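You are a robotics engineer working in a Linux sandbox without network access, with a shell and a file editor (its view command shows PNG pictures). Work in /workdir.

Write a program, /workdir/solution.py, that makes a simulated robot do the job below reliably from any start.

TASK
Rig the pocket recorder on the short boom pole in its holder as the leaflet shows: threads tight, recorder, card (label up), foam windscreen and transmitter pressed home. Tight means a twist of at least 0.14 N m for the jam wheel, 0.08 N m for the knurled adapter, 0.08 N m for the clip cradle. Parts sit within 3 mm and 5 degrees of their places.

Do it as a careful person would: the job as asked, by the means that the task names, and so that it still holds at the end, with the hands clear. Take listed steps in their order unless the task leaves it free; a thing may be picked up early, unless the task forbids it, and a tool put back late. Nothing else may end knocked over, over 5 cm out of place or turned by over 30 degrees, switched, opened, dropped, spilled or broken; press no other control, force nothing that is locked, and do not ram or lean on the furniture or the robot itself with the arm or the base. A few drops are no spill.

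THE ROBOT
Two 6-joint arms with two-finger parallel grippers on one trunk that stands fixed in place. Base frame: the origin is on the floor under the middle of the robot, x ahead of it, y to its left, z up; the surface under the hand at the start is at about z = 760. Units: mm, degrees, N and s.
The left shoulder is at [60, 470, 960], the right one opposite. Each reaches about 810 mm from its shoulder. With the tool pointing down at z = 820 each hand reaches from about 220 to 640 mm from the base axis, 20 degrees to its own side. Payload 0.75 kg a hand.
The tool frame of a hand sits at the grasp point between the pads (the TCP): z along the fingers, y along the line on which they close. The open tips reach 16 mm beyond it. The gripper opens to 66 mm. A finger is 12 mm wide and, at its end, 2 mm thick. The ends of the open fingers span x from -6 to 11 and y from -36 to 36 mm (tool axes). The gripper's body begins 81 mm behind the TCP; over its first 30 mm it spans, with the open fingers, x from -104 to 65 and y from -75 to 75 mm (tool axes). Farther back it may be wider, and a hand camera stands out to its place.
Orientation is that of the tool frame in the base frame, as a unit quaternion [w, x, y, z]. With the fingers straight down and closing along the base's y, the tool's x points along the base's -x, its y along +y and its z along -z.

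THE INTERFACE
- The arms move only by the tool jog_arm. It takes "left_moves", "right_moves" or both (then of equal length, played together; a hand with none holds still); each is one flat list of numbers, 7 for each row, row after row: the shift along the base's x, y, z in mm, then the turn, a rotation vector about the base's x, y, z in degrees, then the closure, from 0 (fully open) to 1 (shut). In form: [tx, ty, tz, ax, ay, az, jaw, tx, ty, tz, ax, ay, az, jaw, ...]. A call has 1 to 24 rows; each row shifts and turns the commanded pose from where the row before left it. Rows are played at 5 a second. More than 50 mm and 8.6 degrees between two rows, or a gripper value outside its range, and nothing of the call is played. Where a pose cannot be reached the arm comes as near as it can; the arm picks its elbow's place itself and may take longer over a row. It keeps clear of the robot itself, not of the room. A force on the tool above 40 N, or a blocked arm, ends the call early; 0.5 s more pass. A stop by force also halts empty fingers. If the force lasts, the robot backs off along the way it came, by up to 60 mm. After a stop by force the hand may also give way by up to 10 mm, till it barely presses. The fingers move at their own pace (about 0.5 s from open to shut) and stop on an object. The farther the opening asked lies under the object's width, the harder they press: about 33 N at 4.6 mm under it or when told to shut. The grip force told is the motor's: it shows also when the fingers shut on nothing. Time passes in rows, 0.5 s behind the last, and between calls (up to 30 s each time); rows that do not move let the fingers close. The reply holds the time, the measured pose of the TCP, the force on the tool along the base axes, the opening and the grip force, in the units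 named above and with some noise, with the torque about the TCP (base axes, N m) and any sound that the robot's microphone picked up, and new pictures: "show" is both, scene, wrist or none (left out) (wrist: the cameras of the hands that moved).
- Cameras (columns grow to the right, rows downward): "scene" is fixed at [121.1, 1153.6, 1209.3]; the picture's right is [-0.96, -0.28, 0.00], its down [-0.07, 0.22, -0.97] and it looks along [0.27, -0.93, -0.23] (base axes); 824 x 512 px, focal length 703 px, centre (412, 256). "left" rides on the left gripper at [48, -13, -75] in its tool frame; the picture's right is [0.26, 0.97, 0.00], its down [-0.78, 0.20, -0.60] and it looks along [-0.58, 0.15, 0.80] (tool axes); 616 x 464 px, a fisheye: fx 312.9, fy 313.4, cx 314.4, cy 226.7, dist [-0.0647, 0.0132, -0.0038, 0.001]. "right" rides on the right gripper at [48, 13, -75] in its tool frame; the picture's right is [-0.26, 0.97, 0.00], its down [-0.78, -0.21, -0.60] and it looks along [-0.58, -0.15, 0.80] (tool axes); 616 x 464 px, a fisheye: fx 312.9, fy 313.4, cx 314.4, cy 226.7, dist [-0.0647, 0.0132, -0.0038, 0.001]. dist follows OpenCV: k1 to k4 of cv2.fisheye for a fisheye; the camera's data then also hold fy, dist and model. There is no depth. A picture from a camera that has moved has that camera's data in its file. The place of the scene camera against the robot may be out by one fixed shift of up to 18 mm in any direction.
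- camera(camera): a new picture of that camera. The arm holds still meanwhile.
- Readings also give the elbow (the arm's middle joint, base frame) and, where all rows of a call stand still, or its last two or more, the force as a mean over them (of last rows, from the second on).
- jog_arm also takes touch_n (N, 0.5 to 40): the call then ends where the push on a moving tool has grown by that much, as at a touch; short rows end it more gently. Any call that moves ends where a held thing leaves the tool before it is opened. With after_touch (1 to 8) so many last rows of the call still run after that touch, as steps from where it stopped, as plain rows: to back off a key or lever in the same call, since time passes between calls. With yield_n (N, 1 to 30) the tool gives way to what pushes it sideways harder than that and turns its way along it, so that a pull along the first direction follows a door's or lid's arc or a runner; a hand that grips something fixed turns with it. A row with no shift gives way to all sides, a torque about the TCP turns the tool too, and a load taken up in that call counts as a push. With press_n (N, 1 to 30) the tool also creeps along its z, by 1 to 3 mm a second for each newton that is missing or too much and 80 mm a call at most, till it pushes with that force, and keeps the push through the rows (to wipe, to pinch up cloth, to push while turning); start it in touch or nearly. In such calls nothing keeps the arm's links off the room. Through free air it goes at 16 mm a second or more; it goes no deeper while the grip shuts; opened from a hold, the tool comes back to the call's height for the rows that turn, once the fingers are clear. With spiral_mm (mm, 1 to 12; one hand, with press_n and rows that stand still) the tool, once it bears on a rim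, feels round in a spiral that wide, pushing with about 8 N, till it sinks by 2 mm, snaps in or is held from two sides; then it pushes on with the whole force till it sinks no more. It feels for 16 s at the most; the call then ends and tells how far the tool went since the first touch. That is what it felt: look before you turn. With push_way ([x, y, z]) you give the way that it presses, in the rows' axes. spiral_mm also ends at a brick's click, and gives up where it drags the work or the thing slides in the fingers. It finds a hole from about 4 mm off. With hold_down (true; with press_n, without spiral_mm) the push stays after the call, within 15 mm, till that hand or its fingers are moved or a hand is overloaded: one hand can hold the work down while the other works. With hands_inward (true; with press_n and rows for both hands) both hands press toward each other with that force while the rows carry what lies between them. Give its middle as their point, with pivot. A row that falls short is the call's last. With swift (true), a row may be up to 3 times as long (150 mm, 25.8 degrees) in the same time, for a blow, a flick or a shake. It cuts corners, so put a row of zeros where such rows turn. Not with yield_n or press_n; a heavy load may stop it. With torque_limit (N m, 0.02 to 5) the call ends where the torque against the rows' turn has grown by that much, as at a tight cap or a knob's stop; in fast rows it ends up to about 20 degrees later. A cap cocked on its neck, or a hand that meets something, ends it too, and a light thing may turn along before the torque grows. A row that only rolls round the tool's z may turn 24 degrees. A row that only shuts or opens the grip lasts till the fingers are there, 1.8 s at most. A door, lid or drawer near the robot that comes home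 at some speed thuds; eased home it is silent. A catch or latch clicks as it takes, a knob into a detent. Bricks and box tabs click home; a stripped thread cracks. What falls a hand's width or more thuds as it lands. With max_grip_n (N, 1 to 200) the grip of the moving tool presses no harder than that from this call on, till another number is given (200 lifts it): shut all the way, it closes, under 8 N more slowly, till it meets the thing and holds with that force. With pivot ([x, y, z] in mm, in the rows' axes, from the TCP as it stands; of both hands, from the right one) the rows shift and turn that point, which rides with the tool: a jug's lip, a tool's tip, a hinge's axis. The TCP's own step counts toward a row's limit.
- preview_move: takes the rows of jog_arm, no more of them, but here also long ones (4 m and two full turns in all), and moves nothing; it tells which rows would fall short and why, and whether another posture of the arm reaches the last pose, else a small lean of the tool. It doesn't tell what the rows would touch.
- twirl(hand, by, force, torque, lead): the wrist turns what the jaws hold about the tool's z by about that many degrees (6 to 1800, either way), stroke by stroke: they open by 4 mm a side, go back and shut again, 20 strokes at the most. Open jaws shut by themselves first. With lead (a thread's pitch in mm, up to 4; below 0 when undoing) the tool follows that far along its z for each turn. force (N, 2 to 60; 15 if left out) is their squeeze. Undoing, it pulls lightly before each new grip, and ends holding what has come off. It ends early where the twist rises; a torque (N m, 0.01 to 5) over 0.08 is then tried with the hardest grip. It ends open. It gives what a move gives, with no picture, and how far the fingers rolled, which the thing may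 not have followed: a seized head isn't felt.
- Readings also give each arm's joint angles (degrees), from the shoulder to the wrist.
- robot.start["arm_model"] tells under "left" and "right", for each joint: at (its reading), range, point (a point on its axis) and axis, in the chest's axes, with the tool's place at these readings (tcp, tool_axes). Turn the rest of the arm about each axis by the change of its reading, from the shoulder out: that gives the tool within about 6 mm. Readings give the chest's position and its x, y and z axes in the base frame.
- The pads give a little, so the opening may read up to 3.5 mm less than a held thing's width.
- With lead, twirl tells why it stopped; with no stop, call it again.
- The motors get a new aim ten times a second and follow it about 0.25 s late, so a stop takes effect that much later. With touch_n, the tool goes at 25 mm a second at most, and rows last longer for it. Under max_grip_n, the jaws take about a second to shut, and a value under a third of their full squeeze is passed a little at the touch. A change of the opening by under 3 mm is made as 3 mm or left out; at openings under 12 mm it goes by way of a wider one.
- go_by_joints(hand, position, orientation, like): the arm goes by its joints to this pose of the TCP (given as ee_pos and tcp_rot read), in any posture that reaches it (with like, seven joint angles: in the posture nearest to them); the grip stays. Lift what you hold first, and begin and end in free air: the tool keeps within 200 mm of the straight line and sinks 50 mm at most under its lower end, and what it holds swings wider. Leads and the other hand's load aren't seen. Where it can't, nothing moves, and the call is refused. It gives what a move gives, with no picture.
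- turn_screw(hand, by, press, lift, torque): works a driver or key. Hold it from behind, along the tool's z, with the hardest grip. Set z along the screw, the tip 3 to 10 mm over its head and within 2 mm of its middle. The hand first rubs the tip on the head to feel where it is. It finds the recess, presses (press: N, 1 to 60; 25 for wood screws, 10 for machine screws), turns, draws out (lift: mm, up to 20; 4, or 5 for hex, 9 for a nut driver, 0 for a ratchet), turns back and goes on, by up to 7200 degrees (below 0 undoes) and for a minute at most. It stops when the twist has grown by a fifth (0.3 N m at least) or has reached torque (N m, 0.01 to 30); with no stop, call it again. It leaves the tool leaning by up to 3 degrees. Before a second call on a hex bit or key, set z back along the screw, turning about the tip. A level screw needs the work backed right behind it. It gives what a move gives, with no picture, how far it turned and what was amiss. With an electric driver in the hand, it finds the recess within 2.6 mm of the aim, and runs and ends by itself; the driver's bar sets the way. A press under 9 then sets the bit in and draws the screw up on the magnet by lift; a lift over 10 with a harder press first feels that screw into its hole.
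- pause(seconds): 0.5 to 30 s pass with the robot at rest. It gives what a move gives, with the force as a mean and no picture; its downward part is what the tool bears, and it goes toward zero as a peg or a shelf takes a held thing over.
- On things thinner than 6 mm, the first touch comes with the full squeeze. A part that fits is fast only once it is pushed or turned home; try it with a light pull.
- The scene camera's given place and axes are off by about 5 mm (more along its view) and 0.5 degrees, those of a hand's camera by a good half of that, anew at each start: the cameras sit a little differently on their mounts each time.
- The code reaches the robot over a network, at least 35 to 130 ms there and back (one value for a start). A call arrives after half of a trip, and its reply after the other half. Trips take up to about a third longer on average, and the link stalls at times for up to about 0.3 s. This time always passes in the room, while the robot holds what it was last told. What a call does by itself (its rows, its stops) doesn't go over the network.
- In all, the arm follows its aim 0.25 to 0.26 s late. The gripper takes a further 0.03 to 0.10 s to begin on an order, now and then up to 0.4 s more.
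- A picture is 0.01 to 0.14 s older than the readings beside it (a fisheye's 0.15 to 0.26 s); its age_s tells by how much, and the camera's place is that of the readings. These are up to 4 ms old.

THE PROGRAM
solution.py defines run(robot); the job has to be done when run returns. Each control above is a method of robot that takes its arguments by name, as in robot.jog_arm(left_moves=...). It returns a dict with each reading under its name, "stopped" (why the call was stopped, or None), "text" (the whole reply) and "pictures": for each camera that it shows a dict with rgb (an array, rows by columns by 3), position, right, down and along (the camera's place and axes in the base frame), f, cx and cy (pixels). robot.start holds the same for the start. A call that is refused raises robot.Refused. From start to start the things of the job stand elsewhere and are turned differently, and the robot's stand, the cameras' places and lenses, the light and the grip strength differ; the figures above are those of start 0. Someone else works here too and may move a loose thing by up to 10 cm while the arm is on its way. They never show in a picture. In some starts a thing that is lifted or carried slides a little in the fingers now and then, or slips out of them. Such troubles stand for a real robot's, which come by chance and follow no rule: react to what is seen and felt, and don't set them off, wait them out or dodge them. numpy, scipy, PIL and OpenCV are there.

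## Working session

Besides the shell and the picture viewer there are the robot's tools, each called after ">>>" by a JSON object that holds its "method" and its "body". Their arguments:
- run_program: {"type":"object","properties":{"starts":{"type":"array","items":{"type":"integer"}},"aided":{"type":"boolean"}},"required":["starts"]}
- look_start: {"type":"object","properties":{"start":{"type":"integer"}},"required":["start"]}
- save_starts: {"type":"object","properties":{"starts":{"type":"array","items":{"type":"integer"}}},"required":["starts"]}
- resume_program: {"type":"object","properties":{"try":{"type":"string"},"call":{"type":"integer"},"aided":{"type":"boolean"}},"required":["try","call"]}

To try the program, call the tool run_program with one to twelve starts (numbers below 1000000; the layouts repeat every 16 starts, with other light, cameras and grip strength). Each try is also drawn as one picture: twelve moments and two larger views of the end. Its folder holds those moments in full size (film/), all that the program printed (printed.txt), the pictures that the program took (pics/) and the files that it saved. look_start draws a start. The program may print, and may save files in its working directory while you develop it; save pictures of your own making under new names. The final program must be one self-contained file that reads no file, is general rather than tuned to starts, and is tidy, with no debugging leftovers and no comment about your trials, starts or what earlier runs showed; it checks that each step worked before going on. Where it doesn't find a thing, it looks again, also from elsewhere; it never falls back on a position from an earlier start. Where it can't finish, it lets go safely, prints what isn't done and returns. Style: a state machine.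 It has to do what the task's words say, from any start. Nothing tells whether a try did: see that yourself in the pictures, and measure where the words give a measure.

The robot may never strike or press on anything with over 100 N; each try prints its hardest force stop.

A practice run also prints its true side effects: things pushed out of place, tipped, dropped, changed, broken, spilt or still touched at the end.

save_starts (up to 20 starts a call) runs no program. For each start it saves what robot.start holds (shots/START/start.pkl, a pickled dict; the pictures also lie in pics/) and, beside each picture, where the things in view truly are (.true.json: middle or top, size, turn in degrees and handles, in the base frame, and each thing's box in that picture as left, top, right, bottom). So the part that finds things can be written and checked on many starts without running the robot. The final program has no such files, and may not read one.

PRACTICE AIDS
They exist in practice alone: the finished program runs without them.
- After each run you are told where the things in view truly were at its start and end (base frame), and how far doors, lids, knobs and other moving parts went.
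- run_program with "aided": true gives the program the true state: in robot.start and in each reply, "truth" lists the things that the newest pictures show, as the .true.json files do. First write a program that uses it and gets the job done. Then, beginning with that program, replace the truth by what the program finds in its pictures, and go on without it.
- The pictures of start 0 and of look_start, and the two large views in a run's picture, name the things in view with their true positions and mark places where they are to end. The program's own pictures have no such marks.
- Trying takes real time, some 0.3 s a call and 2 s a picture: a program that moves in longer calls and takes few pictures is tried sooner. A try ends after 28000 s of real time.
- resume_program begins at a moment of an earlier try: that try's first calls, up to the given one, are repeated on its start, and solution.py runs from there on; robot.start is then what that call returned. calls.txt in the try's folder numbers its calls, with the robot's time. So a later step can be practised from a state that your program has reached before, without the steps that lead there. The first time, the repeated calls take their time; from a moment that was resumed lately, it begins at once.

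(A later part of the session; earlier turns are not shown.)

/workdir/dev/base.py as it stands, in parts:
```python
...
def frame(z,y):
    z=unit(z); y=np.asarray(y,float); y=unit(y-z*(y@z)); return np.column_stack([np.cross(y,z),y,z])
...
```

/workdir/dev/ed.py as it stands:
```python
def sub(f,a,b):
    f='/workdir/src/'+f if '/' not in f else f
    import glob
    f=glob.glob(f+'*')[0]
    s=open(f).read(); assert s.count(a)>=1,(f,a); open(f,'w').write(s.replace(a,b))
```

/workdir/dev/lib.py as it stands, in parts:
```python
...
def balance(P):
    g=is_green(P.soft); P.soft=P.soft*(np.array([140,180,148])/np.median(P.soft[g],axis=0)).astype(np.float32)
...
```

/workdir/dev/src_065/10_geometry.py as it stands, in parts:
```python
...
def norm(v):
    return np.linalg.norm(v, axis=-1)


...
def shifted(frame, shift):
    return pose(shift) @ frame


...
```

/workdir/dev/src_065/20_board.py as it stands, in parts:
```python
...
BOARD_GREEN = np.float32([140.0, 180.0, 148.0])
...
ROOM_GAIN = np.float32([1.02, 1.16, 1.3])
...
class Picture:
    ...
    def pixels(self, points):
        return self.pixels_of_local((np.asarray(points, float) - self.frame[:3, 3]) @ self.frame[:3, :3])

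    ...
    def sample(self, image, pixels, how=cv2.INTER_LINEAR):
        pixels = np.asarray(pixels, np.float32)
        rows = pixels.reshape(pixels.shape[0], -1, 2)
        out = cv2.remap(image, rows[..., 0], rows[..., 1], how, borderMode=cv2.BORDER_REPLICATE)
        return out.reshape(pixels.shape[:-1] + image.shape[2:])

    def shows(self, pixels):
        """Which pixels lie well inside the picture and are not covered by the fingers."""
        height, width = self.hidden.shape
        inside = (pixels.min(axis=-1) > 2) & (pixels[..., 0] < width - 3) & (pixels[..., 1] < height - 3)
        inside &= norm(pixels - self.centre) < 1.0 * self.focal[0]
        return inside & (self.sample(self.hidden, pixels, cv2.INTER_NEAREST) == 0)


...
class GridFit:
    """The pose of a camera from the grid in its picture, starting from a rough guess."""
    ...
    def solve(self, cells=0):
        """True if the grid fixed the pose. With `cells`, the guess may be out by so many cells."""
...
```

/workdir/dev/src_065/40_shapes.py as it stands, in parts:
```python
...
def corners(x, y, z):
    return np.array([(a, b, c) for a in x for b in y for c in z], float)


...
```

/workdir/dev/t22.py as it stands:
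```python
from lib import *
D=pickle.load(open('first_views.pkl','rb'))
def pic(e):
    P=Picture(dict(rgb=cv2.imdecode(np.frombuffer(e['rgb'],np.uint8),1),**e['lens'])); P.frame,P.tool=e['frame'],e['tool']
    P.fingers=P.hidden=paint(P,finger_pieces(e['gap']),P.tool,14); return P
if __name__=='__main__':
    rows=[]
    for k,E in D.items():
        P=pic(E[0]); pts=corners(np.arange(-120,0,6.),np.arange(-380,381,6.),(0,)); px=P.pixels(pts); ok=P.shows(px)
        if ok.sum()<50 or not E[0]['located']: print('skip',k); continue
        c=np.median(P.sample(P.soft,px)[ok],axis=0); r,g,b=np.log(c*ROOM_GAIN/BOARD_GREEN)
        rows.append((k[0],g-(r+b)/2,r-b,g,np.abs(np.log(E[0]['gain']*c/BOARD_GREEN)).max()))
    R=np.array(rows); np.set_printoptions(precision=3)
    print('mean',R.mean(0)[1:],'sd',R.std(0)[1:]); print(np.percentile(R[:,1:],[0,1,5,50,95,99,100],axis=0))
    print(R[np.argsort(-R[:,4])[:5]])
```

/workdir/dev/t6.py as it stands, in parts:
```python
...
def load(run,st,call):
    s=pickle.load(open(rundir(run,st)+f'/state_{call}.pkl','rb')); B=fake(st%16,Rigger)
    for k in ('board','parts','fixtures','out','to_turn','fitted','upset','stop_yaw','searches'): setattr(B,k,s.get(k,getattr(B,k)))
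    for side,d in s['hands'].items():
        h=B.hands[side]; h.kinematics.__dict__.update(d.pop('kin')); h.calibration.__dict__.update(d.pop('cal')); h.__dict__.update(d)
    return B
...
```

```bash
cd /workdir/dev; cat > e.py <<'E'
from ed import sub
sub('20','''    def balance(self, gain, leeway):
        """Take out the camera's colour cast. Where enough has the board's hue under the factors known so far
        (as green, and as warm within the leeway), they are renewed from it. Gives the factors."""
        for _ in range(2):
            red, green, blue = np.moveaxis(np.log(self.soft * gain / BOARD_GREEN), -1, 0)
            board = (np.abs(green - (red + blue) / 2) < 0.06) & (np.abs(red - blue) < leeway)
''','''    def balance(self, gain, first):
        """Take out the camera's colour cast. Where enough has the board's hue under the factors known so far, they are
        renewed from it; a camera's `first` picture may be far greener or warmer than that. Gives the factors."""
        for greener, warmer in ((0.1, 0.6), (0.06, 0.25), (0.06, 0.11)) if first else ((0.06, 0.11),) * 2:
            red, green, blue = np.moveaxis(np.log(self.soft * gain / BOARD_GREEN), -1, 0)
            board = (np.abs(green - (red + blue) / 2) < greener) & (np.abs(red - blue) < warmer)
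''')
sub('20','picture.balance(ROOM_GAIN, 0.25)','picture.balance(ROOM_GAIN, True)')
sub('55','picture.balance(self.gain, 0.25 if cells else 0.11)','picture.balance(self.gain, cells > 0)')
E
python e.py; cat > t23.py <<'E'
from t22 import *
from multiprocessing import Pool
def one(a):
    k,(dg,dw)=a; E=D[k]; e=E[0]
    if not e['located']: return None
    P=pic(e); pts=corners(np.arange(-120,0,6.),np.arange(-380,381,6.),(0,)); px=P.pixels(pts); ok=P.shows(px)
    if k!=(165,'left'): P.soft=np.minimum(P.soft*np.exp([dw/2-dg/3,2*dg/3,-dw/2-dg/3]).astype(np.float32),257)
    P.balance(ROOM_GAIN,True)
    r,g,b=np.log(np.median(P.sample(P.soft,px)[ok],axis=0)/BOARD_GREEN)
    guess=shifted(P.frame,(12,-9,3)); G=GridFit(P,guess); s=G.solve(4)
    return k,dg,dw,round(float(g-(r+b)/2),3),round(float(r-b),3),bool(s),(G.frame[:3,3]-P.frame[:3,3]).round()
if __name__=='__main__':
    for cast in ((0,0),(-0.06,0.38),(0.06,-0.38),(0.06,0.3),(-0.06,-0.3)):
        with Pool(8) as p: R=[r for r in p.map(one,[(k,cast) for k in D]) if r]
        bad=[r for r in R if abs(r[3])>0.03 or abs(r[4])>0.1]; wrong=[r for r in R if r[5] and abs(r[6]).max()>8]
        print(cast,len(R),'unbalanced',len(bad),'unsolved',sum(not r[5] for r in R),'wrong',len(wrong)); print('   ',bad[:3],wrong[:3])
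E
nproc; time OMP_NUM_THREADS=1 python t23.py
cat > t24.py <<'E'
from lib import *
R=[]
for d in sorted(glob.glob('/workdir/runs/06[0-5]_*')+glob.glob('/workdir/runs/05[6-9]_*')):
    fs=sorted(glob.glob(d+'/state_*.pkl'),key=lambda f:int(f.split('_')[-1][:-4]))
    for f in fs[:4]:
        try: s=pickle.load(open(f,'rb'))
        except Exception as e: break
        if s['extra'].get('state')=='start the wheel':
            R.append(np.r_[int(d.split('start')[1]),s['hands']['left']['cal']['terms'][:3]-s['hands']['right']['cal']['terms'][:3]]); break
R=np.array(R); print(len(R),np.percentile(R[:,1:],[0,2,16,50,84,98,100],axis=0)); print(R[np.argsort(-norm(R[:,1:3]))[:6]])
E
python t24.py
```

```text
2
(0, 0) 224 unbalanced 2 unsolved 1 wrong 2
    [((128, 'left'), 0, 0, -0.032, 0.028, True, array([-0.,  0., -0.])), ((164, 'left'), 0, 0, -0.038, 0.058, True, array([0., 0., 0.]))] [((106, 'left'), 0, 0, 0.005, 0.012, True, array([ 9., -1., -0.])), ((165, 'left'), 0, 0, -0.022, 0.032, True, array([-60.,  -0.,  -0.]))]
(-0.06, 0.38) 224 unbalanced 2 unsolved 2 wrong 2
    [((128, 'left'), -0.06, 0.38, -0.031, 0.029, True, array([ 0.,  0., -0.])), ((164, 'left'), -0.06, 0.38, -0.037, 0.057, True, array([0., 0., 0.]))] [((106, 'left'), -0.06, 0.38, 0.005, 0.013, True, array([ 9., -1., -0.])), ((165, 'left'), -0.06, 0.38, -0.022, 0.032, True, array([-60.,  -0.,  -0.]))]
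(0.06, -0.38) 224 unbalanced 22 unsolved 17 wrong 2
    [((61, 'right'), 0.06, -0.38, 0.166, -0.312, False, array([32., 66.,  4.])), ((69, 'left'), 0.06, -0.38, 0.163, -0.415, False, array([ 22., -88., -22.])), ((87, 'left'), 0.06, -0.38, 0.083, -0.137, True, array([ 1., -0.,  0.]))] [((106, 'left'), 0.06, -0.38, 0.005, 0.012, True, array([ 9., -1., -0.])), ((165, 'left'), 0.06, -0.38, -0.022, 0.032, True, array([-60.,  -0.,  -0.]))]
(0.06, 0.3) 224 unbalanced 8 unsolved 6 wrong 2
    [((71, 'left'), 0.06, 0.3, 0.142, -0.04, True, array([-0., -0.,  0.])), ((87, 'left'), 0.06, 0.3, 0.17, -0.106, False, array([  0., -29.,   0.])), ((102, 'right'), 0.06, 0.3, 0.172, -0.452, False, array([44., 80., 21.]))] [((106, 'left'), 0.06, 0.3, 0.005, 0.012, True, array([ 9., -1., -0.])), ((165, 'left'), 0.06, 0.3, -0.022, 0.032, True, array([-60.,  -0.,  -0.]))]
(-0.06, -0.3) 224 unbalanced 2 unsolved 1 wrong 2
    [((128, 'left'), -0.06, -0.3, -0.032, 0.028, True, array([-0.,  0., -0.])), ((164, 'left'), -0.06, -0.3, -0.038, 0.058, True, array([0., 0., 0.]))] [((106, 'left'), -0.06, -0.3, 0.005, 0.013, True, array([ 9., -1., -0.])), ((165, 'left'), -0.06, -0.3, -0.022, 0.032, True, array([-60.,  -0.,  -0.]))]
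83 [[-58.15  -8.16  -1.9 ]
 [-11.6   -6.96  -0.69]
 [ -8.96  -4.38   0.01]
 [ -3.04  -2.73   1.19]
 [  5.08   0.2    3.05]
 [ 10.99   2.28   5.85]
 [ 11.38   2.44   6.64]]
[[165.   -58.15  -1.8    1.49]
 [204.   -12.16  -3.79   6.39]
 [140.   -11.28  -4.77   5.5 ]
 [156.   -10.86  -4.74   3.58]
 [113.    11.38  -2.56   1.97]
 [121.    11.09  -2.73   2.78]]
real	1m0.244s
user	1m47.809s
sys	0m9.520s
```

```bash
cd /workdir; ls; ls dev | head -100; wc -l src/*; cat src/60_bench*
```

```text
dev
pics
runs
shots
solution.py
src
start0
adapters.pkl
arm0.py
askew.py
base.py
build.py
c.py
cards.pkl
casts.pkl
d.sh
e.py
e1.py
e10.py
e11.py
e12.py
e13.py
e14.py
e15.py
e16.py
e17.py
e18.py
e19.py
e2.py
e3.py
e4.py
e40.py
e42.py
e43.py
e44.py
e45.py
e46.py
e47.py
e48.py
e5.py
e6.py
e7.py
e8.py
e9.py
ebrace.py
ed.py
f1.py
f2.py
final.py
final_059.py
final_063.py
first_views.pkl
grid0.py
grid1.py
grid2.py
lib.py
loc004.pkl
maps.pkl
n.sh
o37.txt
p1.py
q.py
rec.py
s.sh
shapefit.py
src_036
src_039
src_041
src_045
src_052
src_053
src_055
src_056
src_058
src_060
src_061
src_063
src_065
t1.py
t10.py
t11.py
t12.py
t13.py
t14.py
t15.py
t16.py
t17.py
t18.py
t19.py
t2.py
t20.py
t21.py
t22.py
t23.pkl
t23.py
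t24.py
t25.py
t26.py
t27.py
t28.py
t29.py
t3.py
t30.py
t31.py
t32.py
t33.py
t34.py
   183 src/10_geometry.py
   250 src/20_board.py
    99 src/30_calibration.py
   146 src/40_shapes.py
   171 src/45_fitting.py
   292 src/48_finding.py
    74 src/50_room.py
   251 src/55_hand.py
   300 src/60_bench.py
   398 src/70_handling.py
   339 src/80_rigging.py
   295 src/85_pressing.py
    60 src/90_machine.py
  2858 total
# ----------------------------------------------------------------------------------------------------------------------
# Moving about over the board, and looking at it
# ----------------------------------------------------------------------------------------------------------------------
SIGHT = unit([-0.25, 0.0, 0.97])


def tool_turns(azimuth, lean, spin):
    """Tool orientations that point down, leaned toward an azimuth; without spin the camera is on the near side."""
    return about(2, azimuth) @ about(1, 180.0 - np.asarray(lean, float)) @ about(2, spin)


def spaced(waypoints, kinematics, step):
    """Postures along straight joint moves, no more than `step` mm apart at the tool."""
    path = []
    for first, second in zip(waypoints, waypoints[1:]):
        probe = kinematics.forward(first + np.linspace(0, 1, 9)[:, None] * (second - first))
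        moves = small_steps(probe[:-1], probe[1:])
        length = 8 * max(norm(moves[:, :3]).max(), 5.6 * norm(moves[:, 3:]).max(), 0.45 * np.abs(second - first).max())
        count = int(length / step) + 1
        path += list(first + np.arange(1, count + 1)[:, None] / count * (second - first))


class Bench:
    """The board with what is known to lie on it, and the two hands. One hand works while the other is parked."""

    def __init__(self, robot):
        self.robot, self.board, self.shots = robot, np.zeros(3), []
        self.hands = {side: Hand(robot, side) for side in ("right", "left")}
        self.parts, self.upset, self.searches = {}, set(), dict.fromkeys(WIDTHS, 0)
        self.fixtures = boxes_at(np.eye(4), [((-150, 150), (-450, 450), (0, 40)), ((20, 150), (-80, 420), (0, 105))])
        self.random = np.random.default_rng(0)
        self.out, self.fur_side = {"right", "left"}, BOARD_HALF[0] - 3.0

    def boxes(self, *without):
        boxes = surroundings(self.board) + fur_box(self.fur_side) + self.fixtures
        for name, frame in self.parts.items():
            if name not in without:
                boxes = boxes + boxes_at(frame, BOUNDS[name])
        return boxes

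    def balls(self, hand, jaw=None):
        balls = hand_balls(max(hand.gap, jaw or 0.0))
        return np.vstack([balls, load_balls(hand.load, hand.seat)]) if hand.load else balls

    def route(self, hand, goal, jaw=None):
        """Waypoints to a posture: straight if there is room, else the shortest detour overhead that is found."""
        calibration, balls, boxes = hand.calibration, self.balls(hand, jaw), FLOORS + self.boxes()
        ends = calibration.modelled(np.array([hand.q, goal]), calibration.terms)
        tight = room_for(ends, balls, boxes)

        def spare(waypoints):
            frames = calibration.modelled(spaced(waypoints, hand.kinematics, 12.0), calibration.terms)
            away = norm(frames[:, None, :3, 3] - ends[:, :3, 3])
            return (room_for(frames, balls, boxes) - np.minimum(28.0, (0.8 * tight - 1.0 + 0.2 * away).min(axis=1))).min()

        def lifted(index, height):
            shift = height * np.r_[self.random.normal((-0.3, 0.0), 0.35), 1.0]
            q = calibration.joints(shifted(ends[index], shift))
            return np.clip(q, *(hand.kinematics.limits + (5.0, -5.0)).T)

        options = [[hand.q, goal]]
        for height in np.repeat((25.0, 50.0, 80.0, 120.0, 170.0, 140.0, 200.0, 240.0), 4):
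            first, second = lifted(0, height), lifted(1, height)
            options += [[hand.q, first, goal], [hand.q, second, goal], [hand.q, first, second, goal]]
        best = (-1e3, None)
        for waypoints in options:
            if len(waypoints) > 2 and (np.ptp(np.array(waypoints)[:, 3::2], axis=0)
                                       > np.abs(goal - hand.q)[3::2] + 90.0).any():
                continue
            if len(waypoints) == 2 or hand.kinematics.slack(np.array(waypoints[1:-1])).min() > -5.0:
                best = max(best, (spare(waypoints), waypoints), key=lambda option: option[0])
                if best[0] >= 0.0:
                    break
        if best[0] < -8.0:
            raise Trouble("no free way")
        return best[1]

    def make_way(self, hand):
        for side in self.out - {hand.side}:
            self.park(self.hands[side])
        self.out = {hand.side}

    def travel(self, hand, goal, jaw=None):
        """Go to a posture through free air, with the other hand out of the way."""
        self.make_way(hand)
        self.go(hand, goal, jaw)

    def go(self, hand, goal, jaw=None):
        path = spaced(self.route(hand, goal, jaw), hand.kinematics, 40.0)
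        before = np.vstack([hand.q, path])[-2]
        if not hand.follow(np.vstack([path[:-1], before + np.array([[0.6], [0.9], [1.0]]) * (goal - before)]), jaw):
            raise Trouble("the %s arm was stopped: %s" % (hand.side, hand.stopped))

    def park(self, hand):
        outward = 1.0 if hand.side == "left" else -1.0
        self.go(hand, hand.kinematics.backward(pose((330.0, 560.0 * outward, 1030.0), tool_turns(0.0, 0.0, 0.0))))

    def viewpoint(self, hand, target, distance, elevation=60.0, unlike=(), toward=None, without=()):
        """A posture that shows a point between the fingers, seen from about that elevation or along `toward`."""
        count = 1500
        turns = tool_turns(self.random.uniform(-180, 180, count), 85.0 * np.sqrt(self.random.uniform(0, 1, count)),
                           self.random.uniform(-180, 180, count))
        sights = turns @ SIGHT
        eyes = target - distance * sights
        frames = pose(eyes - turns @ hand.calibration.mount[:3, 3], turns)
        q = hand.calibration.joints(frames)
        if toward is None:
            cost = np.abs(np.degrees(np.arcsin(-sights[:, 2])) - elevation)
        else:
            cost = np.degrees(np.arccos(np.clip(sights @ unit(toward), -1.0, 1.0)))
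        cost = cost + 0.08 * np.abs(q - hand.q).max(axis=1) + 0.04 * np.abs(q[:, 3::2]).max(axis=1)
        for eye in unlike:
            cost += 1.3 * np.maximum(0.0, 40.0 - np.degrees(np.arccos(np.clip(sights @ unit(target - eye), -1.0, 1.0))))
        good = np.flatnonzero((hand.kinematics.slack(q) > 4.0) & (q[:, 4] > 20.0))
        good = good[room_for(frames[good], self.balls(hand), FLOORS + self.boxes()) > 22.0]
        if not len(good):
            return None, 1e3
        lines = target - sights[good, None] * np.linspace(15.0, distance, 20)[:, None]
        cost[good] += 60.0 * (clearance(lines, 0.0, self.boxes(*without)) < 2.0)
        best = good[np.argmin(cost[good])]
        return q[best], cost[best]

    def view(self, target, distance, hand=None, cells=0, **wishes):
        """A picture of a point, by the given hand or else by the one that is better placed."""
        for _ in range(3):
            choices = []
            for other in [hand] if hand else self.hands.values():
                q, cost = self.viewpoint(other, np.asarray(target, float), distance, **wishes)
                choices.append((cost + 15.0 * (other.side not in self.out), other, q))
            _, chosen, q = min(choices, key=lambda choice: choice[0])
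            if q is None:
                distance *= 1.2
                continue
            try:
                self.travel(chosen, q)
                return chosen.look(cells)
            except Lost:
                raise
            except Trouble as trouble:
                print("on the way to a view: %s" % trouble)
        raise Trouble("no place to look from")

    def place_board(self):
        """Find the board roughly, in pictures of all cameras from wherever they have stood when this was called."""
        self.shots += [self.robot.camera(camera=camera)["pictures"][camera] for camera in ("scene", *self.hands)]
        self.board = find_board(self.shots)
        for side, hand in self.hands.items():
            hand.calibration, hand.gain = Calibration(hand.kinematics, side, self.board), ROOM_GAIN

    def anchor(self, hand):
        """Tie an arm to the board with a picture of the board's corner on its side."""
        end = 1.0 if hand.side == "left" else -1.0
        for x, y, distance in ((-60, 340, 270), (-90, 360, 240), (0, 330, 300), (-100, 300, 270), (40, 360, 250)):
            picture = self.view((x, y * end, 0.0), distance, hand, cells=4, elevation=80.0)
            if picture.located:
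                hand.find_fingers(picture)
                return picture
        raise Lost("the board's grid was not recognised")

    def survey(self):
        """Pictures of the whole board from both hands."""
        pictures = []
        for side, end in (("left", 1.0), ("right", -1.0)):
            hand = self.hands[side]
            if not hand.calibration.sightings:
                pictures.append(self.anchor(hand))
            middle = np.clip(-self.board[1], -100.0, 100.0)
            for x, share in ((30, 0.0), (-50, 0.25), (0, 0.5), (-50, 0.75), (10, 1.0)):
                y = 370.0 * end + share * (middle - 370.0 * end)
                pictures.append(self.view((x, y, 0.0), 260.0, hand, elevation=68.0,
                                          unlike=[picture.frame[:3, 3] for picture in pictures[-1:]]))
                if pictures[-1].located and len(hand.calibration.seats) < 4:
                    hand.find_fingers(pictures[-1])
        return [picture for picture in pictures if picture.located]

    def covers(self, *without):
        return [(SHAPES[name], frame) for name, frame in self.parts.items() if name not in without]

    def take_stock(self):
        """Find the holder, the parts and the wooden blocks."""
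        pictures = self.survey()
        self.board = np.mean([hand.calibration.terms[:3] for hand in self.hands.values()], axis=0)
        holder = find_holder(pictures)
        note('holder', holder.frame[:3, 3], round(holder.quality, 2), len(pictures))
        if holder.quality < 0.2:
            raise Lost("the pole's holder was not found")
        self.parts = {"holder": holder.frame, "stud": flat(*holder.frame[:2, 3], 0.0, 0.0)}
        for name in ("wheel", "transmitter", "cradle", "recorder", "foam", "adapter", "card"):
            fit = search(name, pictures, self.covers(), Evidence(pictures, main_colour(name), self.covers()), EVERYWHERE)
            note('stock', name, fit and (fit.frame[:3, 3], round(fit.merit, 2)))
            if fit and fit.merit > 0.3:
                self.parts[name] = fit.frame
        self.fixtures = find_blocks(pictures, self.covers())

    def views(self, target, distance, count=2, earlier=(), **wishes):
        """Pictures of a point from different sides."""
        pictures = list(earlier)
        for _ in range(count):
            pictures.append(self.view(target, distance, unlike=[picture.frame[:3, 3] for picture in pictures], **wishes))
        return pictures

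    def refit(self, name, pictures, shift=3.0, yaw=6.0, least=0.35):
        """Correct the place of a part from new pictures. False if it is not there."""
        guess = self.parts[name]
        fit = Fit(pictures, SHAPES[name], guess, lying_spread(guess, shift, yaw), (14, 10, 7, 5, 3, 2, 2), self.covers(name))
        note('refit', name, step_to(guess, fit.frame), round(fit.quality, 2), round(fit.seen, 2), off_truth(self, name, fit.frame))
        if fit.quality < least or fit.seen < 0.7 * least:
            return False
        self.parts[name] = squared_up(name, fit.frame)
        return True

    def spot_part(self, name, pictures, region, least):
        """Search pictures for a part, and take note of its place if it is there. One that fell may lie on the holder."""
        fallen, covers = name in self.upset, self.covers(name)
        pole = [(SHAPES["holder"][1:], self.parts["holder"])] * (name in ("cradle", "recorder", "foam"))
        on_holder = (blackness if name == "cradle" else main_colour(name), pole + self.covers(name, "holder"))
        best = None
        for likeness, masks in [(main_colour(name), covers)] + [on_holder] * fallen:
            if best is None or best.merit < BELIEVED[name] + 0.15:
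                fit = search(name, pictures, covers, Evidence(pictures, likeness, masks), region, fallen)
                note('find', name, region.sum(), fit and (fit.frame[:3, 3], fit.frame[2, :3], round(float(fit.merit), 2), off_truth(self, name, fit.frame)))
                if fit and fit.merit > (best.merit if best else least):
                    best = fit
        if best:
            self.parts[name] = squared_up(name, best.frame)
        return best is not None

    def spot_on_rig(self, name):
        """A part that fell over the rig may have come to rest on top of it."""
        rig = [other for other, frame in self.parts.items() if other == "stud" or frame[2, 3] > STUD_SHOULDER - 10.0]
        top = max(apply(self.parts[other], solid_points(other))[:, 2].max() for other in rig)
        spot = np.r_[self.parts["stud"][:2, 3], top - 4.0]
        pictures = self.views(spot + 10.0 * EZ, 200.0, 3, elevation=45.0, without=rig)
        alike = [cover for cover in self.covers() if cover[0][0].tint == SHAPES[name][0].tint]
        evidence = Evidence(pictures, main_colour(name), alike)
        fit = search(name, pictures, self.covers(), evidence, norm(MAP - spot[:2]) < 80.0, True, spot[2])
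        note('on rig', name, fit and (fit.frame[:3, 3], fit.frame[2, :3], round(float(fit.merit), 2), off_truth(self, name, fit.frame)))
        if fit and fit.merit > BELIEVED[name] and apply(fit.frame, middle_of(name))[2] > STUD_SHOULDER:
            self.parts[name] = squared_up(name, right_way_round(name, pictures, fit.frame, self.covers()))
        return name in self.parts

    def find(self, name):
        """Look for a loose part: where it was last, round that place, on the rig, and all over the board."""
        unsearched, least = EVERYWHERE.copy(), max(0.28, BELIEVED[name] - 0.06 * self.searches[name])
        near_rig = name not in self.parts or norm(self.parts[name][:2, 3] - self.parts["stud"][:2, 3]) < 120.0
        for attempt in range(5):
            if name in self.parts:
                spot = apply(self.parts[name], middle_of(name))
                distance = 210.0 if name == "recorder" else 175.0
                pictures = self.views(spot, distance, 2 + (name in self.upset), without=(name,))
                if spot[2] > STUD_SHOULDER and self.refit(name, pictures):
                    return
                away = norm(MAP - spot[:2])
                if self.spot_part(name, pictures, away < 35.0, least):
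                    self.parts[name] = right_way_round(name, pictures, self.parts[name], self.covers(name))
                    points = apply(self.parts[name], solid_points(name))
                    if clearance(points, 0.0, fur_box(self.fur_side)) < 25.0:
                        self.fur_side = points[:, 0].max() + 25.0
                    return self.find_front(name)
                if attempt > 0 and name in self.upset:
                    unsearched &= away > 20.0
                self.upset.update([name] * (attempt > 0))
                pictures = self.views(spot * (1, 1, 0), 290.0, 3, pictures, elevation=70.0, without=(name,))
                if self.spot_part(name, pictures, unsearched & (away < 200.0), 0.8 * least):
                    continue
                del self.parts[name]
            if near_rig and name in self.upset and self.spot_on_rig(name):
                continue
            near_rig = False
            self.upset.add(name)
            self.spot_part(name, self.survey(), unsearched, 0.7 * least)
        self.searches[name] += 1
        raise Trouble("the %s was not found" % name)

    def find_front(self, name):
        """The outlines do not tell where the foam's mouth and the labels are: look for them on both sides.
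        If only one side can be seen well, and is blank, the other is the front."""
        if name not in FRONTS or (name == "card" and self.parts[name][2, 2] < 0.9) or (
                name == "transmitter" and name not in self.upset):
            return
        spot, facing = FRONTS[name]
        sides, eyes, blank = [self.parts[name], flipped(name, self.parts[name], np.cross(facing, EX))], [[], []], [0.0, 0.0]
        for side in (0, 1, 0, 1):
            frame = sides[side]
            middle, outward = apply(frame, spot), frame[:3, :3] @ facing
            if outward[2] < -0.7:
                continue
            picture = self.view(middle, 150.0, toward=-outward - 0.8 * EZ, without=(name,), unlike=eyes[side])
            eyes[side].append(picture.frame[:3, 3])
            fit = Fit([picture], SHAPES[name][:1], frame, lying_spread(frame, 1.5, 3.0), covers=self.covers(name))
            squarely = unit(picture.frame[:3, 3] - middle) @ outward
            note('squarely', round(squarely, 2))
            if squarely > 0.3 and shows_front(name, picture, fit.frame):
                self.parts[name] = frame
                return
            blank[side] = max(blank[side], squarely)
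        if min(blank) > min(0.5, max(blank) - 0.15):
            raise Trouble("the front of the %s was not seen" % name)
        self.parts[name] = sides[np.argmin(blank)]
```

```bash
cd /workdir; cat src/20_board*; cat dev/t23.py; cat dev/ed.py
```

```text
# ----------------------------------------------------------------------------------------------------------------------
# Pictures, and the board as a measuring target
# ----------------------------------------------------------------------------------------------------------------------
BOARD_LEVEL = 771.0
BOARD_GREEN = np.float32([140.0, 180.0, 148.0])
# Factors on red, green and blue that roughly make up for the warm light of the room.
ROOM_GAIN = np.float32([1.02, 1.16, 1.3])
BOARD_HALF = np.array([145.0, 400.0])
GRID_PITCH = np.array([19.814, 20.0])
GRID_LINES = [GRID_PITCH[0] * np.arange(-6.5, 7.0),
              GRID_PITCH[1] * np.arange(-19.0, 20.0) + np.resize([0.16, -0.31, 0.0, 0.31, -0.16], 39)]


class Picture:
    """A picture with its lens; `frame` is the camera's pose over the board once that is known."""

    def __init__(self, data):
        self.rgb = np.asarray(data["rgb"])
        self.soft = cv2.GaussianBlur(self.rgb.astype(np.float32), (0, 0), 0.8) + 2.0
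        self.focal = np.array([data["f"], data.get("fy", data["f"])], float)
        self.centre = np.array([data["cx"], data["cy"]], float)
        self.dist = np.array(data["dist"], float) if "dist" in data else None
        self.frame = np.eye(4)
        self.located = False
        self.hidden = np.zeros(self.rgb.shape[:2], np.uint8)

    def balance(self, gain, first):
        """Take out the camera's colour cast. Where enough has the board's hue under the factors known so far, they are
        renewed from it; a camera's `first` picture may be far greener or warmer than that. Gives the factors."""
        for greener, warmer in ((0.1, 0.6), (0.06, 0.25), (0.06, 0.11)) if first else ((0.06, 0.11),) * 2:
            red, green, blue = np.moveaxis(np.log(self.soft * gain / BOARD_GREEN), -1, 0)
            board = (np.abs(green - (red + blue) / 2) < greener) & (np.abs(red - blue) < warmer)
            board &= (self.soft[..., 1] > 55) & (self.hidden == 0)
            if board.sum() > 8000:
                gain = BOARD_GREEN / np.median(self.soft[board], axis=0)
        self.soft = self.soft * gain
        return gain

    def bulge(self, angle):
        square = angle * angle
        return 1 + square * (self.dist[0] + square * (self.dist[1] + square * (self.dist[2] + square * self.dist[3])))

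    def pixels_of_local(self, points):
        if self.dist is None:
            return points[..., :2] / np.maximum(points[..., 2:], 1.0) * self.focal + self.centre
        radius = norm(points[..., :2]) + 1e-9
        angle = np.minimum(np.arctan2(radius, points[..., 2]), 1.6)
        return points[..., :2] * (angle * self.bulge(angle) / radius)[..., None] * self.focal + self.centre

    def pixels(self, points):
        return self.pixels_of_local((np.asarray(points, float) - self.frame[:3, 3]) @ self.frame[:3, :3])

    def local_rays(self, pixels):
        offset = (np.asarray(pixels, float) - self.centre) / self.focal
        if self.dist is None:
            return unit(np.concatenate([offset, np.ones_like(offset[..., :1])], axis=-1))
        radius = norm(offset) + 1e-9
        angle = radius
        for _ in range(6):
            angle = radius / self.bulge(angle)
        return np.concatenate([offset * (np.sin(angle) / radius)[..., None], np.cos(angle)[..., None]], axis=-1)

    def rays(self, pixels):
        return self.local_rays(pixels) @ self.frame[:3, :3].T

    def sample(self, image, pixels, how=cv2.INTER_LINEAR):
        pixels = np.asarray(pixels, np.float32)
        rows = pixels.reshape(pixels.shape[0], -1, 2)
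        out = cv2.remap(image, rows[..., 0], rows[..., 1], how, borderMode=cv2.BORDER_REPLICATE)
        return out.reshape(pixels.shape[:-1] + image.shape[2:])

    def shows(self, pixels):
        """Which pixels lie well inside the picture and are not covered by the fingers."""
        height, width = self.hidden.shape
        inside = (pixels.min(axis=-1) > 2) & (pixels[..., 0] < width - 3) & (pixels[..., 1] < height - 3)
        inside &= norm(pixels - self.centre) < 1.0 * self.focal[0]
        return inside & (self.sample(self.hidden, pixels, cv2.INTER_NEAREST) == 0)


def is_green(colour):
    red, green, blue = np.moveaxis(colour, -1, 0)
    return (green > 1.06 * red) & (green > 1.06 * blue) & (green > 55) & (green < 228) & (blue > 0.45 * green)


def is_wood(colour):
    red, green, blue = np.moveaxis(colour, -1, 0)
    return (red > 1.15 * green) & (green > 1.15 * blue) & (red > 45)


def find_board(shots):
    """Rough place of the board in the base frame: the rectangle that best covers the green in the cameras' pictures."""
    cell, low = 10.0, np.array([0.0, -1000.0])
    votes = np.zeros((100, 200), np.float32)
    for data in shots:
        picture = Picture(data)
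        picture.balance(ROOM_GAIN, True)
        picture.frame = pose(np.array(data["position"]) - BOARD_LEVEL * EZ,
                             np.column_stack([data["right"], data["down"], data["along"]]))
        spots = np.stack(np.meshgrid(*(np.arange(n) + 0.5 for n in votes.shape), indexing="ij"), axis=-1) * cell + low
        local = apply(inverse(picture.frame), np.c_[spots.reshape(-1, 2), np.zeros(votes.size)])
        pixels = picture.pixels_of_local(local)
        colour = picture.sample(picture.soft, pixels)
        good = picture.shows(pixels) & (local[:, 2] > 0) & (picture.frame[2, 3] > 0.3 * norm(local))
        votes += (good * (1.0 * is_green(colour) - 1.0 * is_wood(colour))).reshape(votes.shape)
    size = (2 * BOARD_HALF / cell).astype(int) | 1
    score = cv2.boxFilter(votes, -1, (int(size[1]), int(size[0])), normalize=False, borderType=cv2.BORDER_CONSTANT)
    best = np.argwhere(score >= score.max() - 2.0).mean(axis=0)
    return np.r_[(best + 0.5) * cell + low, BOARD_LEVEL]


def grid_points(picture):
    """Sub-pixel points on the bright lines of the green board, with the lines' directions."""
    board = cv2.morphologyEx(is_green(picture.soft).astype(np.uint8), cv2.MORPH_CLOSE, np.ones((7, 7), np.uint8))
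    board = cv2.erode(board & (picture.hidden == 0), np.ones((9, 9), np.uint8))
    light = np.log(cv2.GaussianBlur(picture.soft.mean(axis=2), (0, 0), 1.0) + 6.0)
    dy, dx = np.gradient(light)
    dxy, dxx = np.gradient(dx)
    dyy = np.gradient(dy, axis=0)
    spread = np.hypot((dxx - dyy) / 2, dxy)
    across, along = (dxx + dyy) / 2 - spread, (dxx + dyy) / 2 + spread
    rows, columns = np.nonzero((board > 0) & (across < -0.005) & (np.abs(along) < -0.35 * across))
    at = (rows, columns)
    angle = 0.5 * np.arctan2(2 * dxy[at], dxx[at] - dyy[at])
    normal = np.stack([-np.sin(angle), np.cos(angle)], axis=1)
    offset = -normal * ((dx[at] * normal[:, 0] + dy[at] * normal[:, 1]) / across[at])[:, None]
    keep = np.abs(offset).max(axis=1) <= 0.55
    points, ways = (np.stack([columns, rows], axis=1) + offset)[keep], np.exp(1j * angle[keep])
    if len(points) < 50:
        return points[:0], points[:0]
    near = cKDTree(points).query(points, 24)[1]
    offsets = (points[near] - points[:, None]) @ np.array([1.0, 1j])
    same = ((np.abs((offsets / ways[:, None]).imag) < 1.0 + 0.15 * np.abs(offsets)) & (np.abs(offsets) < 12.0)
            & (np.abs((ways[near] / ways[:, None]).real) > 0.9))
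    offsets -= (same * offsets).sum(axis=1, keepdims=True) / same.sum(axis=1, keepdims=True)
    angle, keep = 0.5 * np.angle((same * offsets ** 2).sum(axis=1)), same.sum(axis=1) >= 5
    return points[keep], np.stack([np.cos(angle), np.sin(angle)], axis=1)[keep]


class GridFit:
    """The pose of a camera from the grid in its picture, starting from a rough guess."""

    def __init__(self, picture, guess):
        self.picture, self.guess = picture, guess
        self.points, directions = grid_points(picture)
        self.rays = picture.local_rays(self.points)
        self.planes = unit(np.cross(self.rays, picture.local_rays(self.points + 0.5 * directions)))
        self.frame = guess.copy()
        self.axis = np.zeros(len(self.points), int)
        self.usable = np.zeros(len(self.points), bool)
        self.information = np.zeros((6, 6))
        self.support = 0

    def orient(self, rough):
        """Turn the camera until the lines run along the board's axes."""
        rotation = self.frame[:3, :3]
        for scale in (0.15, 0.1, 0.07, 0.05, 0.04, 0.03, 0.03) if rough else (0.05,):
            planes = self.planes @ rotation.T
            along = (np.abs(planes[:, 1]) < np.abs(planes[:, 0])).astype(int)
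            error = planes[np.arange(len(planes)), along]
            self.axis, self.usable = 1 - along, np.abs(error) < 0.15
            if rough:
                slope = np.cross(planes, np.eye(3)[along])
                weighted = slope / (1 + (error[:, None] / scale) ** 2) ** 2
                step = np.linalg.solve(weighted.T @ slope + 0.5 * np.eye(3), -weighted.T @ error)
                rotation = cv2.Rodrigues(step)[0] @ rotation
        self.frame = pose(self.frame[:3, 3], rotation)

    def place(self, span):
        """Height from the size of the cells; position from their phase, in the cell nearest to the guess."""
        rays = self.rays @ self.frame[:3, :3].T
        steep = self.usable & (rays[:, 2] < -0.4)
        heights = self.frame[2, 3] + np.arange(-span, span, 0.25)
        waves = [np.exp(2j * np.pi * np.outer(heights, (rays[:, a] / -rays[:, 2])[steep & (self.axis == a)][::3])
                        / GRID_PITCH[a]).sum(axis=1) for a in (0, 1)]
        best = np.argmax(np.abs(waves[0]) + np.abs(waves[1]))
        self.frame[2, 3] = heights[best]
        for a in (0, 1):
            position = GRID_LINES[a][7] - np.angle(waves[a][best]) / (2 * np.pi) * GRID_PITCH[a]
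            self.frame[a, 3] = position + GRID_PITCH[a] * round((self.frame[a, 3] - position) / GRID_PITCH[a])

    def choose_cell(self, cells):
        """Shift by whole cells until the green ends where the board does."""
        rows, columns = np.mgrid[4:self.picture.rgb.shape[0]:4, 4:self.picture.rgb.shape[1]:4]
        pixels = np.stack([columns.ravel(), rows.ravel()], axis=1).astype(float)
        rays = self.picture.local_rays(pixels) @ self.frame[:3, :3].T
        keep = self.picture.shows(pixels) & (rays[:, 2] < -0.35)
        colour = self.picture.soft[rows.ravel(), columns.ravel()][keep]
        spots = (self.frame[:3, 3] - rays * (self.frame[2, 3] / rays[:, 2:]))[keep, :2]
        green, wood = spots[is_green(colour)], spots[is_wood(colour)]
        scores = []
        shifts = [np.array([i, j]) * GRID_PITCH for i in range(-cells, cells + 1) for j in range(-cells, cells + 1)]
        for shift in shifts:
            beyond = (np.abs(green + shift) > BOARD_HALF + 3).any(axis=1).sum()
            within = (np.abs(wood + shift) < BOARD_HALF - 3).all(axis=1).sum()
            scores.append(beyond + within)
        order = np.argsort(scores)
        self.frame[:2, 3] += shifts[order[0]]
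        return scores[order[1]] - scores[order[0]]

    def polish(self, scales, trust):
        """Least squares on the distance of each point to its line; `trust` holds the guess's spread in mm and degrees."""
        count = np.arange(len(self.rays))
        prior = np.diag(np.repeat(1.0 / np.array(trust) ** 2, 3))
        for scale in scales:
            position, rotation = self.frame[:3, 3], self.frame[:3, :3]
            rays = self.rays @ rotation.T
            spots = position - rays * (position[2] / np.minimum(rays[:, 2:], -1e-3))
            good = self.usable & (rays[:, 2] < -0.2) & (np.abs(spots[:, :2]) < BOARD_HALF - 11).all(axis=1)
            line = np.zeros(len(rays))
            for a in (0, 1):
                mine = self.axis == a
                line[mine] = GRID_LINES[a][np.abs(spots[mine, a, None] - GRID_LINES[a]).argmin(axis=1)]
            normal = np.eye(3)[self.axis] * position[2]
            normal[:, 2] = line - position[self.axis]
            length = norm(normal)
            normal /= length[:, None]
            slope = np.zeros((len(rays), 6))
            slope[count, self.axis] = -rays[:, 2] / length
            slope[:, 2] = rays[count, self.axis] / length
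            slope[:, 3:] = np.radians(np.cross(rays, normal))
            slope *= self.picture.focal[0]
            error = (normal * rays).sum(axis=1) * self.picture.focal[0]
            weight = 0.3 * good / (1 + (error / scale) ** 2) ** 2
            self.information = (slope * weight[:, None]).T @ slope
            pull = (slope * weight[:, None]).T @ error
            away = np.r_[position - self.guess[:3, 3], turn_of(rotation @ self.guess[:3, :3].T)]
            step = np.linalg.solve(self.information + prior, -pull - prior @ away)
            self.frame = pose(position + step[:3], turn(step[3:]) @ rotation)
            near = good & (np.abs(error) < 0.8)
            counts = [int((near & (self.axis == a)).sum()) for a in (0, 1)]
            shares = [counts[a] / max(1, (good & (self.axis == a)).sum()) for a in (0, 1)]
            self.support = min(counts) if min(shares) > 0.6 else 0
        return self.support

    def solve(self, cells=0):
        """True if the grid fixed the pose. With `cells`, the guess may be out by so many cells."""
        if len(self.points) < 150:
            return False
        if not cells:
            self.orient(False)
            if self.polish((4, 3, 2, 1.2, 0.8, 0.6, 0.6), (3.0, 1.0)) >= 60:
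                return True
            self.frame = self.guess.copy()
        self.orient(True)
        self.place(25.0 if cells else 10.0)
        if cells:
            if self.choose_cell(cells) < 50:
                return False
            self.guess = self.frame.copy()
        return self.polish((3, 2, 1.2, 0.8, 0.6, 0.6), (10.0, 5.0)) >= 150
from t22 import *
from multiprocessing import Pool
def one(a):
    k,(dg,dw)=a; E=D[k]; e=E[0]
    if not e['located']: return None
    P=pic(e); pts=corners(np.arange(-120,0,6.),np.arange(-380,381,6.),(0,)); px=P.pixels(pts); ok=P.shows(px)
    if k!=(165,'left'): P.soft=np.minimum(P.soft*np.exp([dw/2-dg/3,2*dg/3,-dw/2-dg/3]).astype(np.float32),257)
    P.balance(ROOM_GAIN,True)
    r,g,b=np.log(np.median(P.sample(P.soft,px)[ok],axis=0)/BOARD_GREEN)
    guess=shifted(P.frame,(12,-9,3)); G=GridFit(P,guess); s=G.solve(4)
    return k,dg,dw,round(float(g-(r+b)/2),3),round(float(r-b),3),bool(s),(G.frame[:3,3]-P.frame[:3,3]).round()
if __name__=='__main__':
    for cast in ((0,0),(-0.06,0.38),(0.06,-0.38),(0.06,0.3),(-0.06,-0.3)):
        with Pool(8) as p: R=[r for r in p.map(one,[(k,cast) for k in D]) if r]
        bad=[r for r in R if abs(r[3])>0.03 or abs(r[4])>0.1]; wrong=[r for r in R if r[5] and abs(r[6]).max()>8]
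        print(cast,len(R),'unbalanced',len(bad),'unsolved',sum(not r[5] for r in R),'wrong',len(wrong)); print('   ',bad[:3],wrong[:3])
def sub(f,a,b):
    f='/workdir/src/'+f if '/' not in f else f
    import glob
    f=glob.glob(f+'*')[0]
    s=open(f).read(); assert s.count(a)>=1,(f,a); open(f,'w').write(s.replace(a,b))
```

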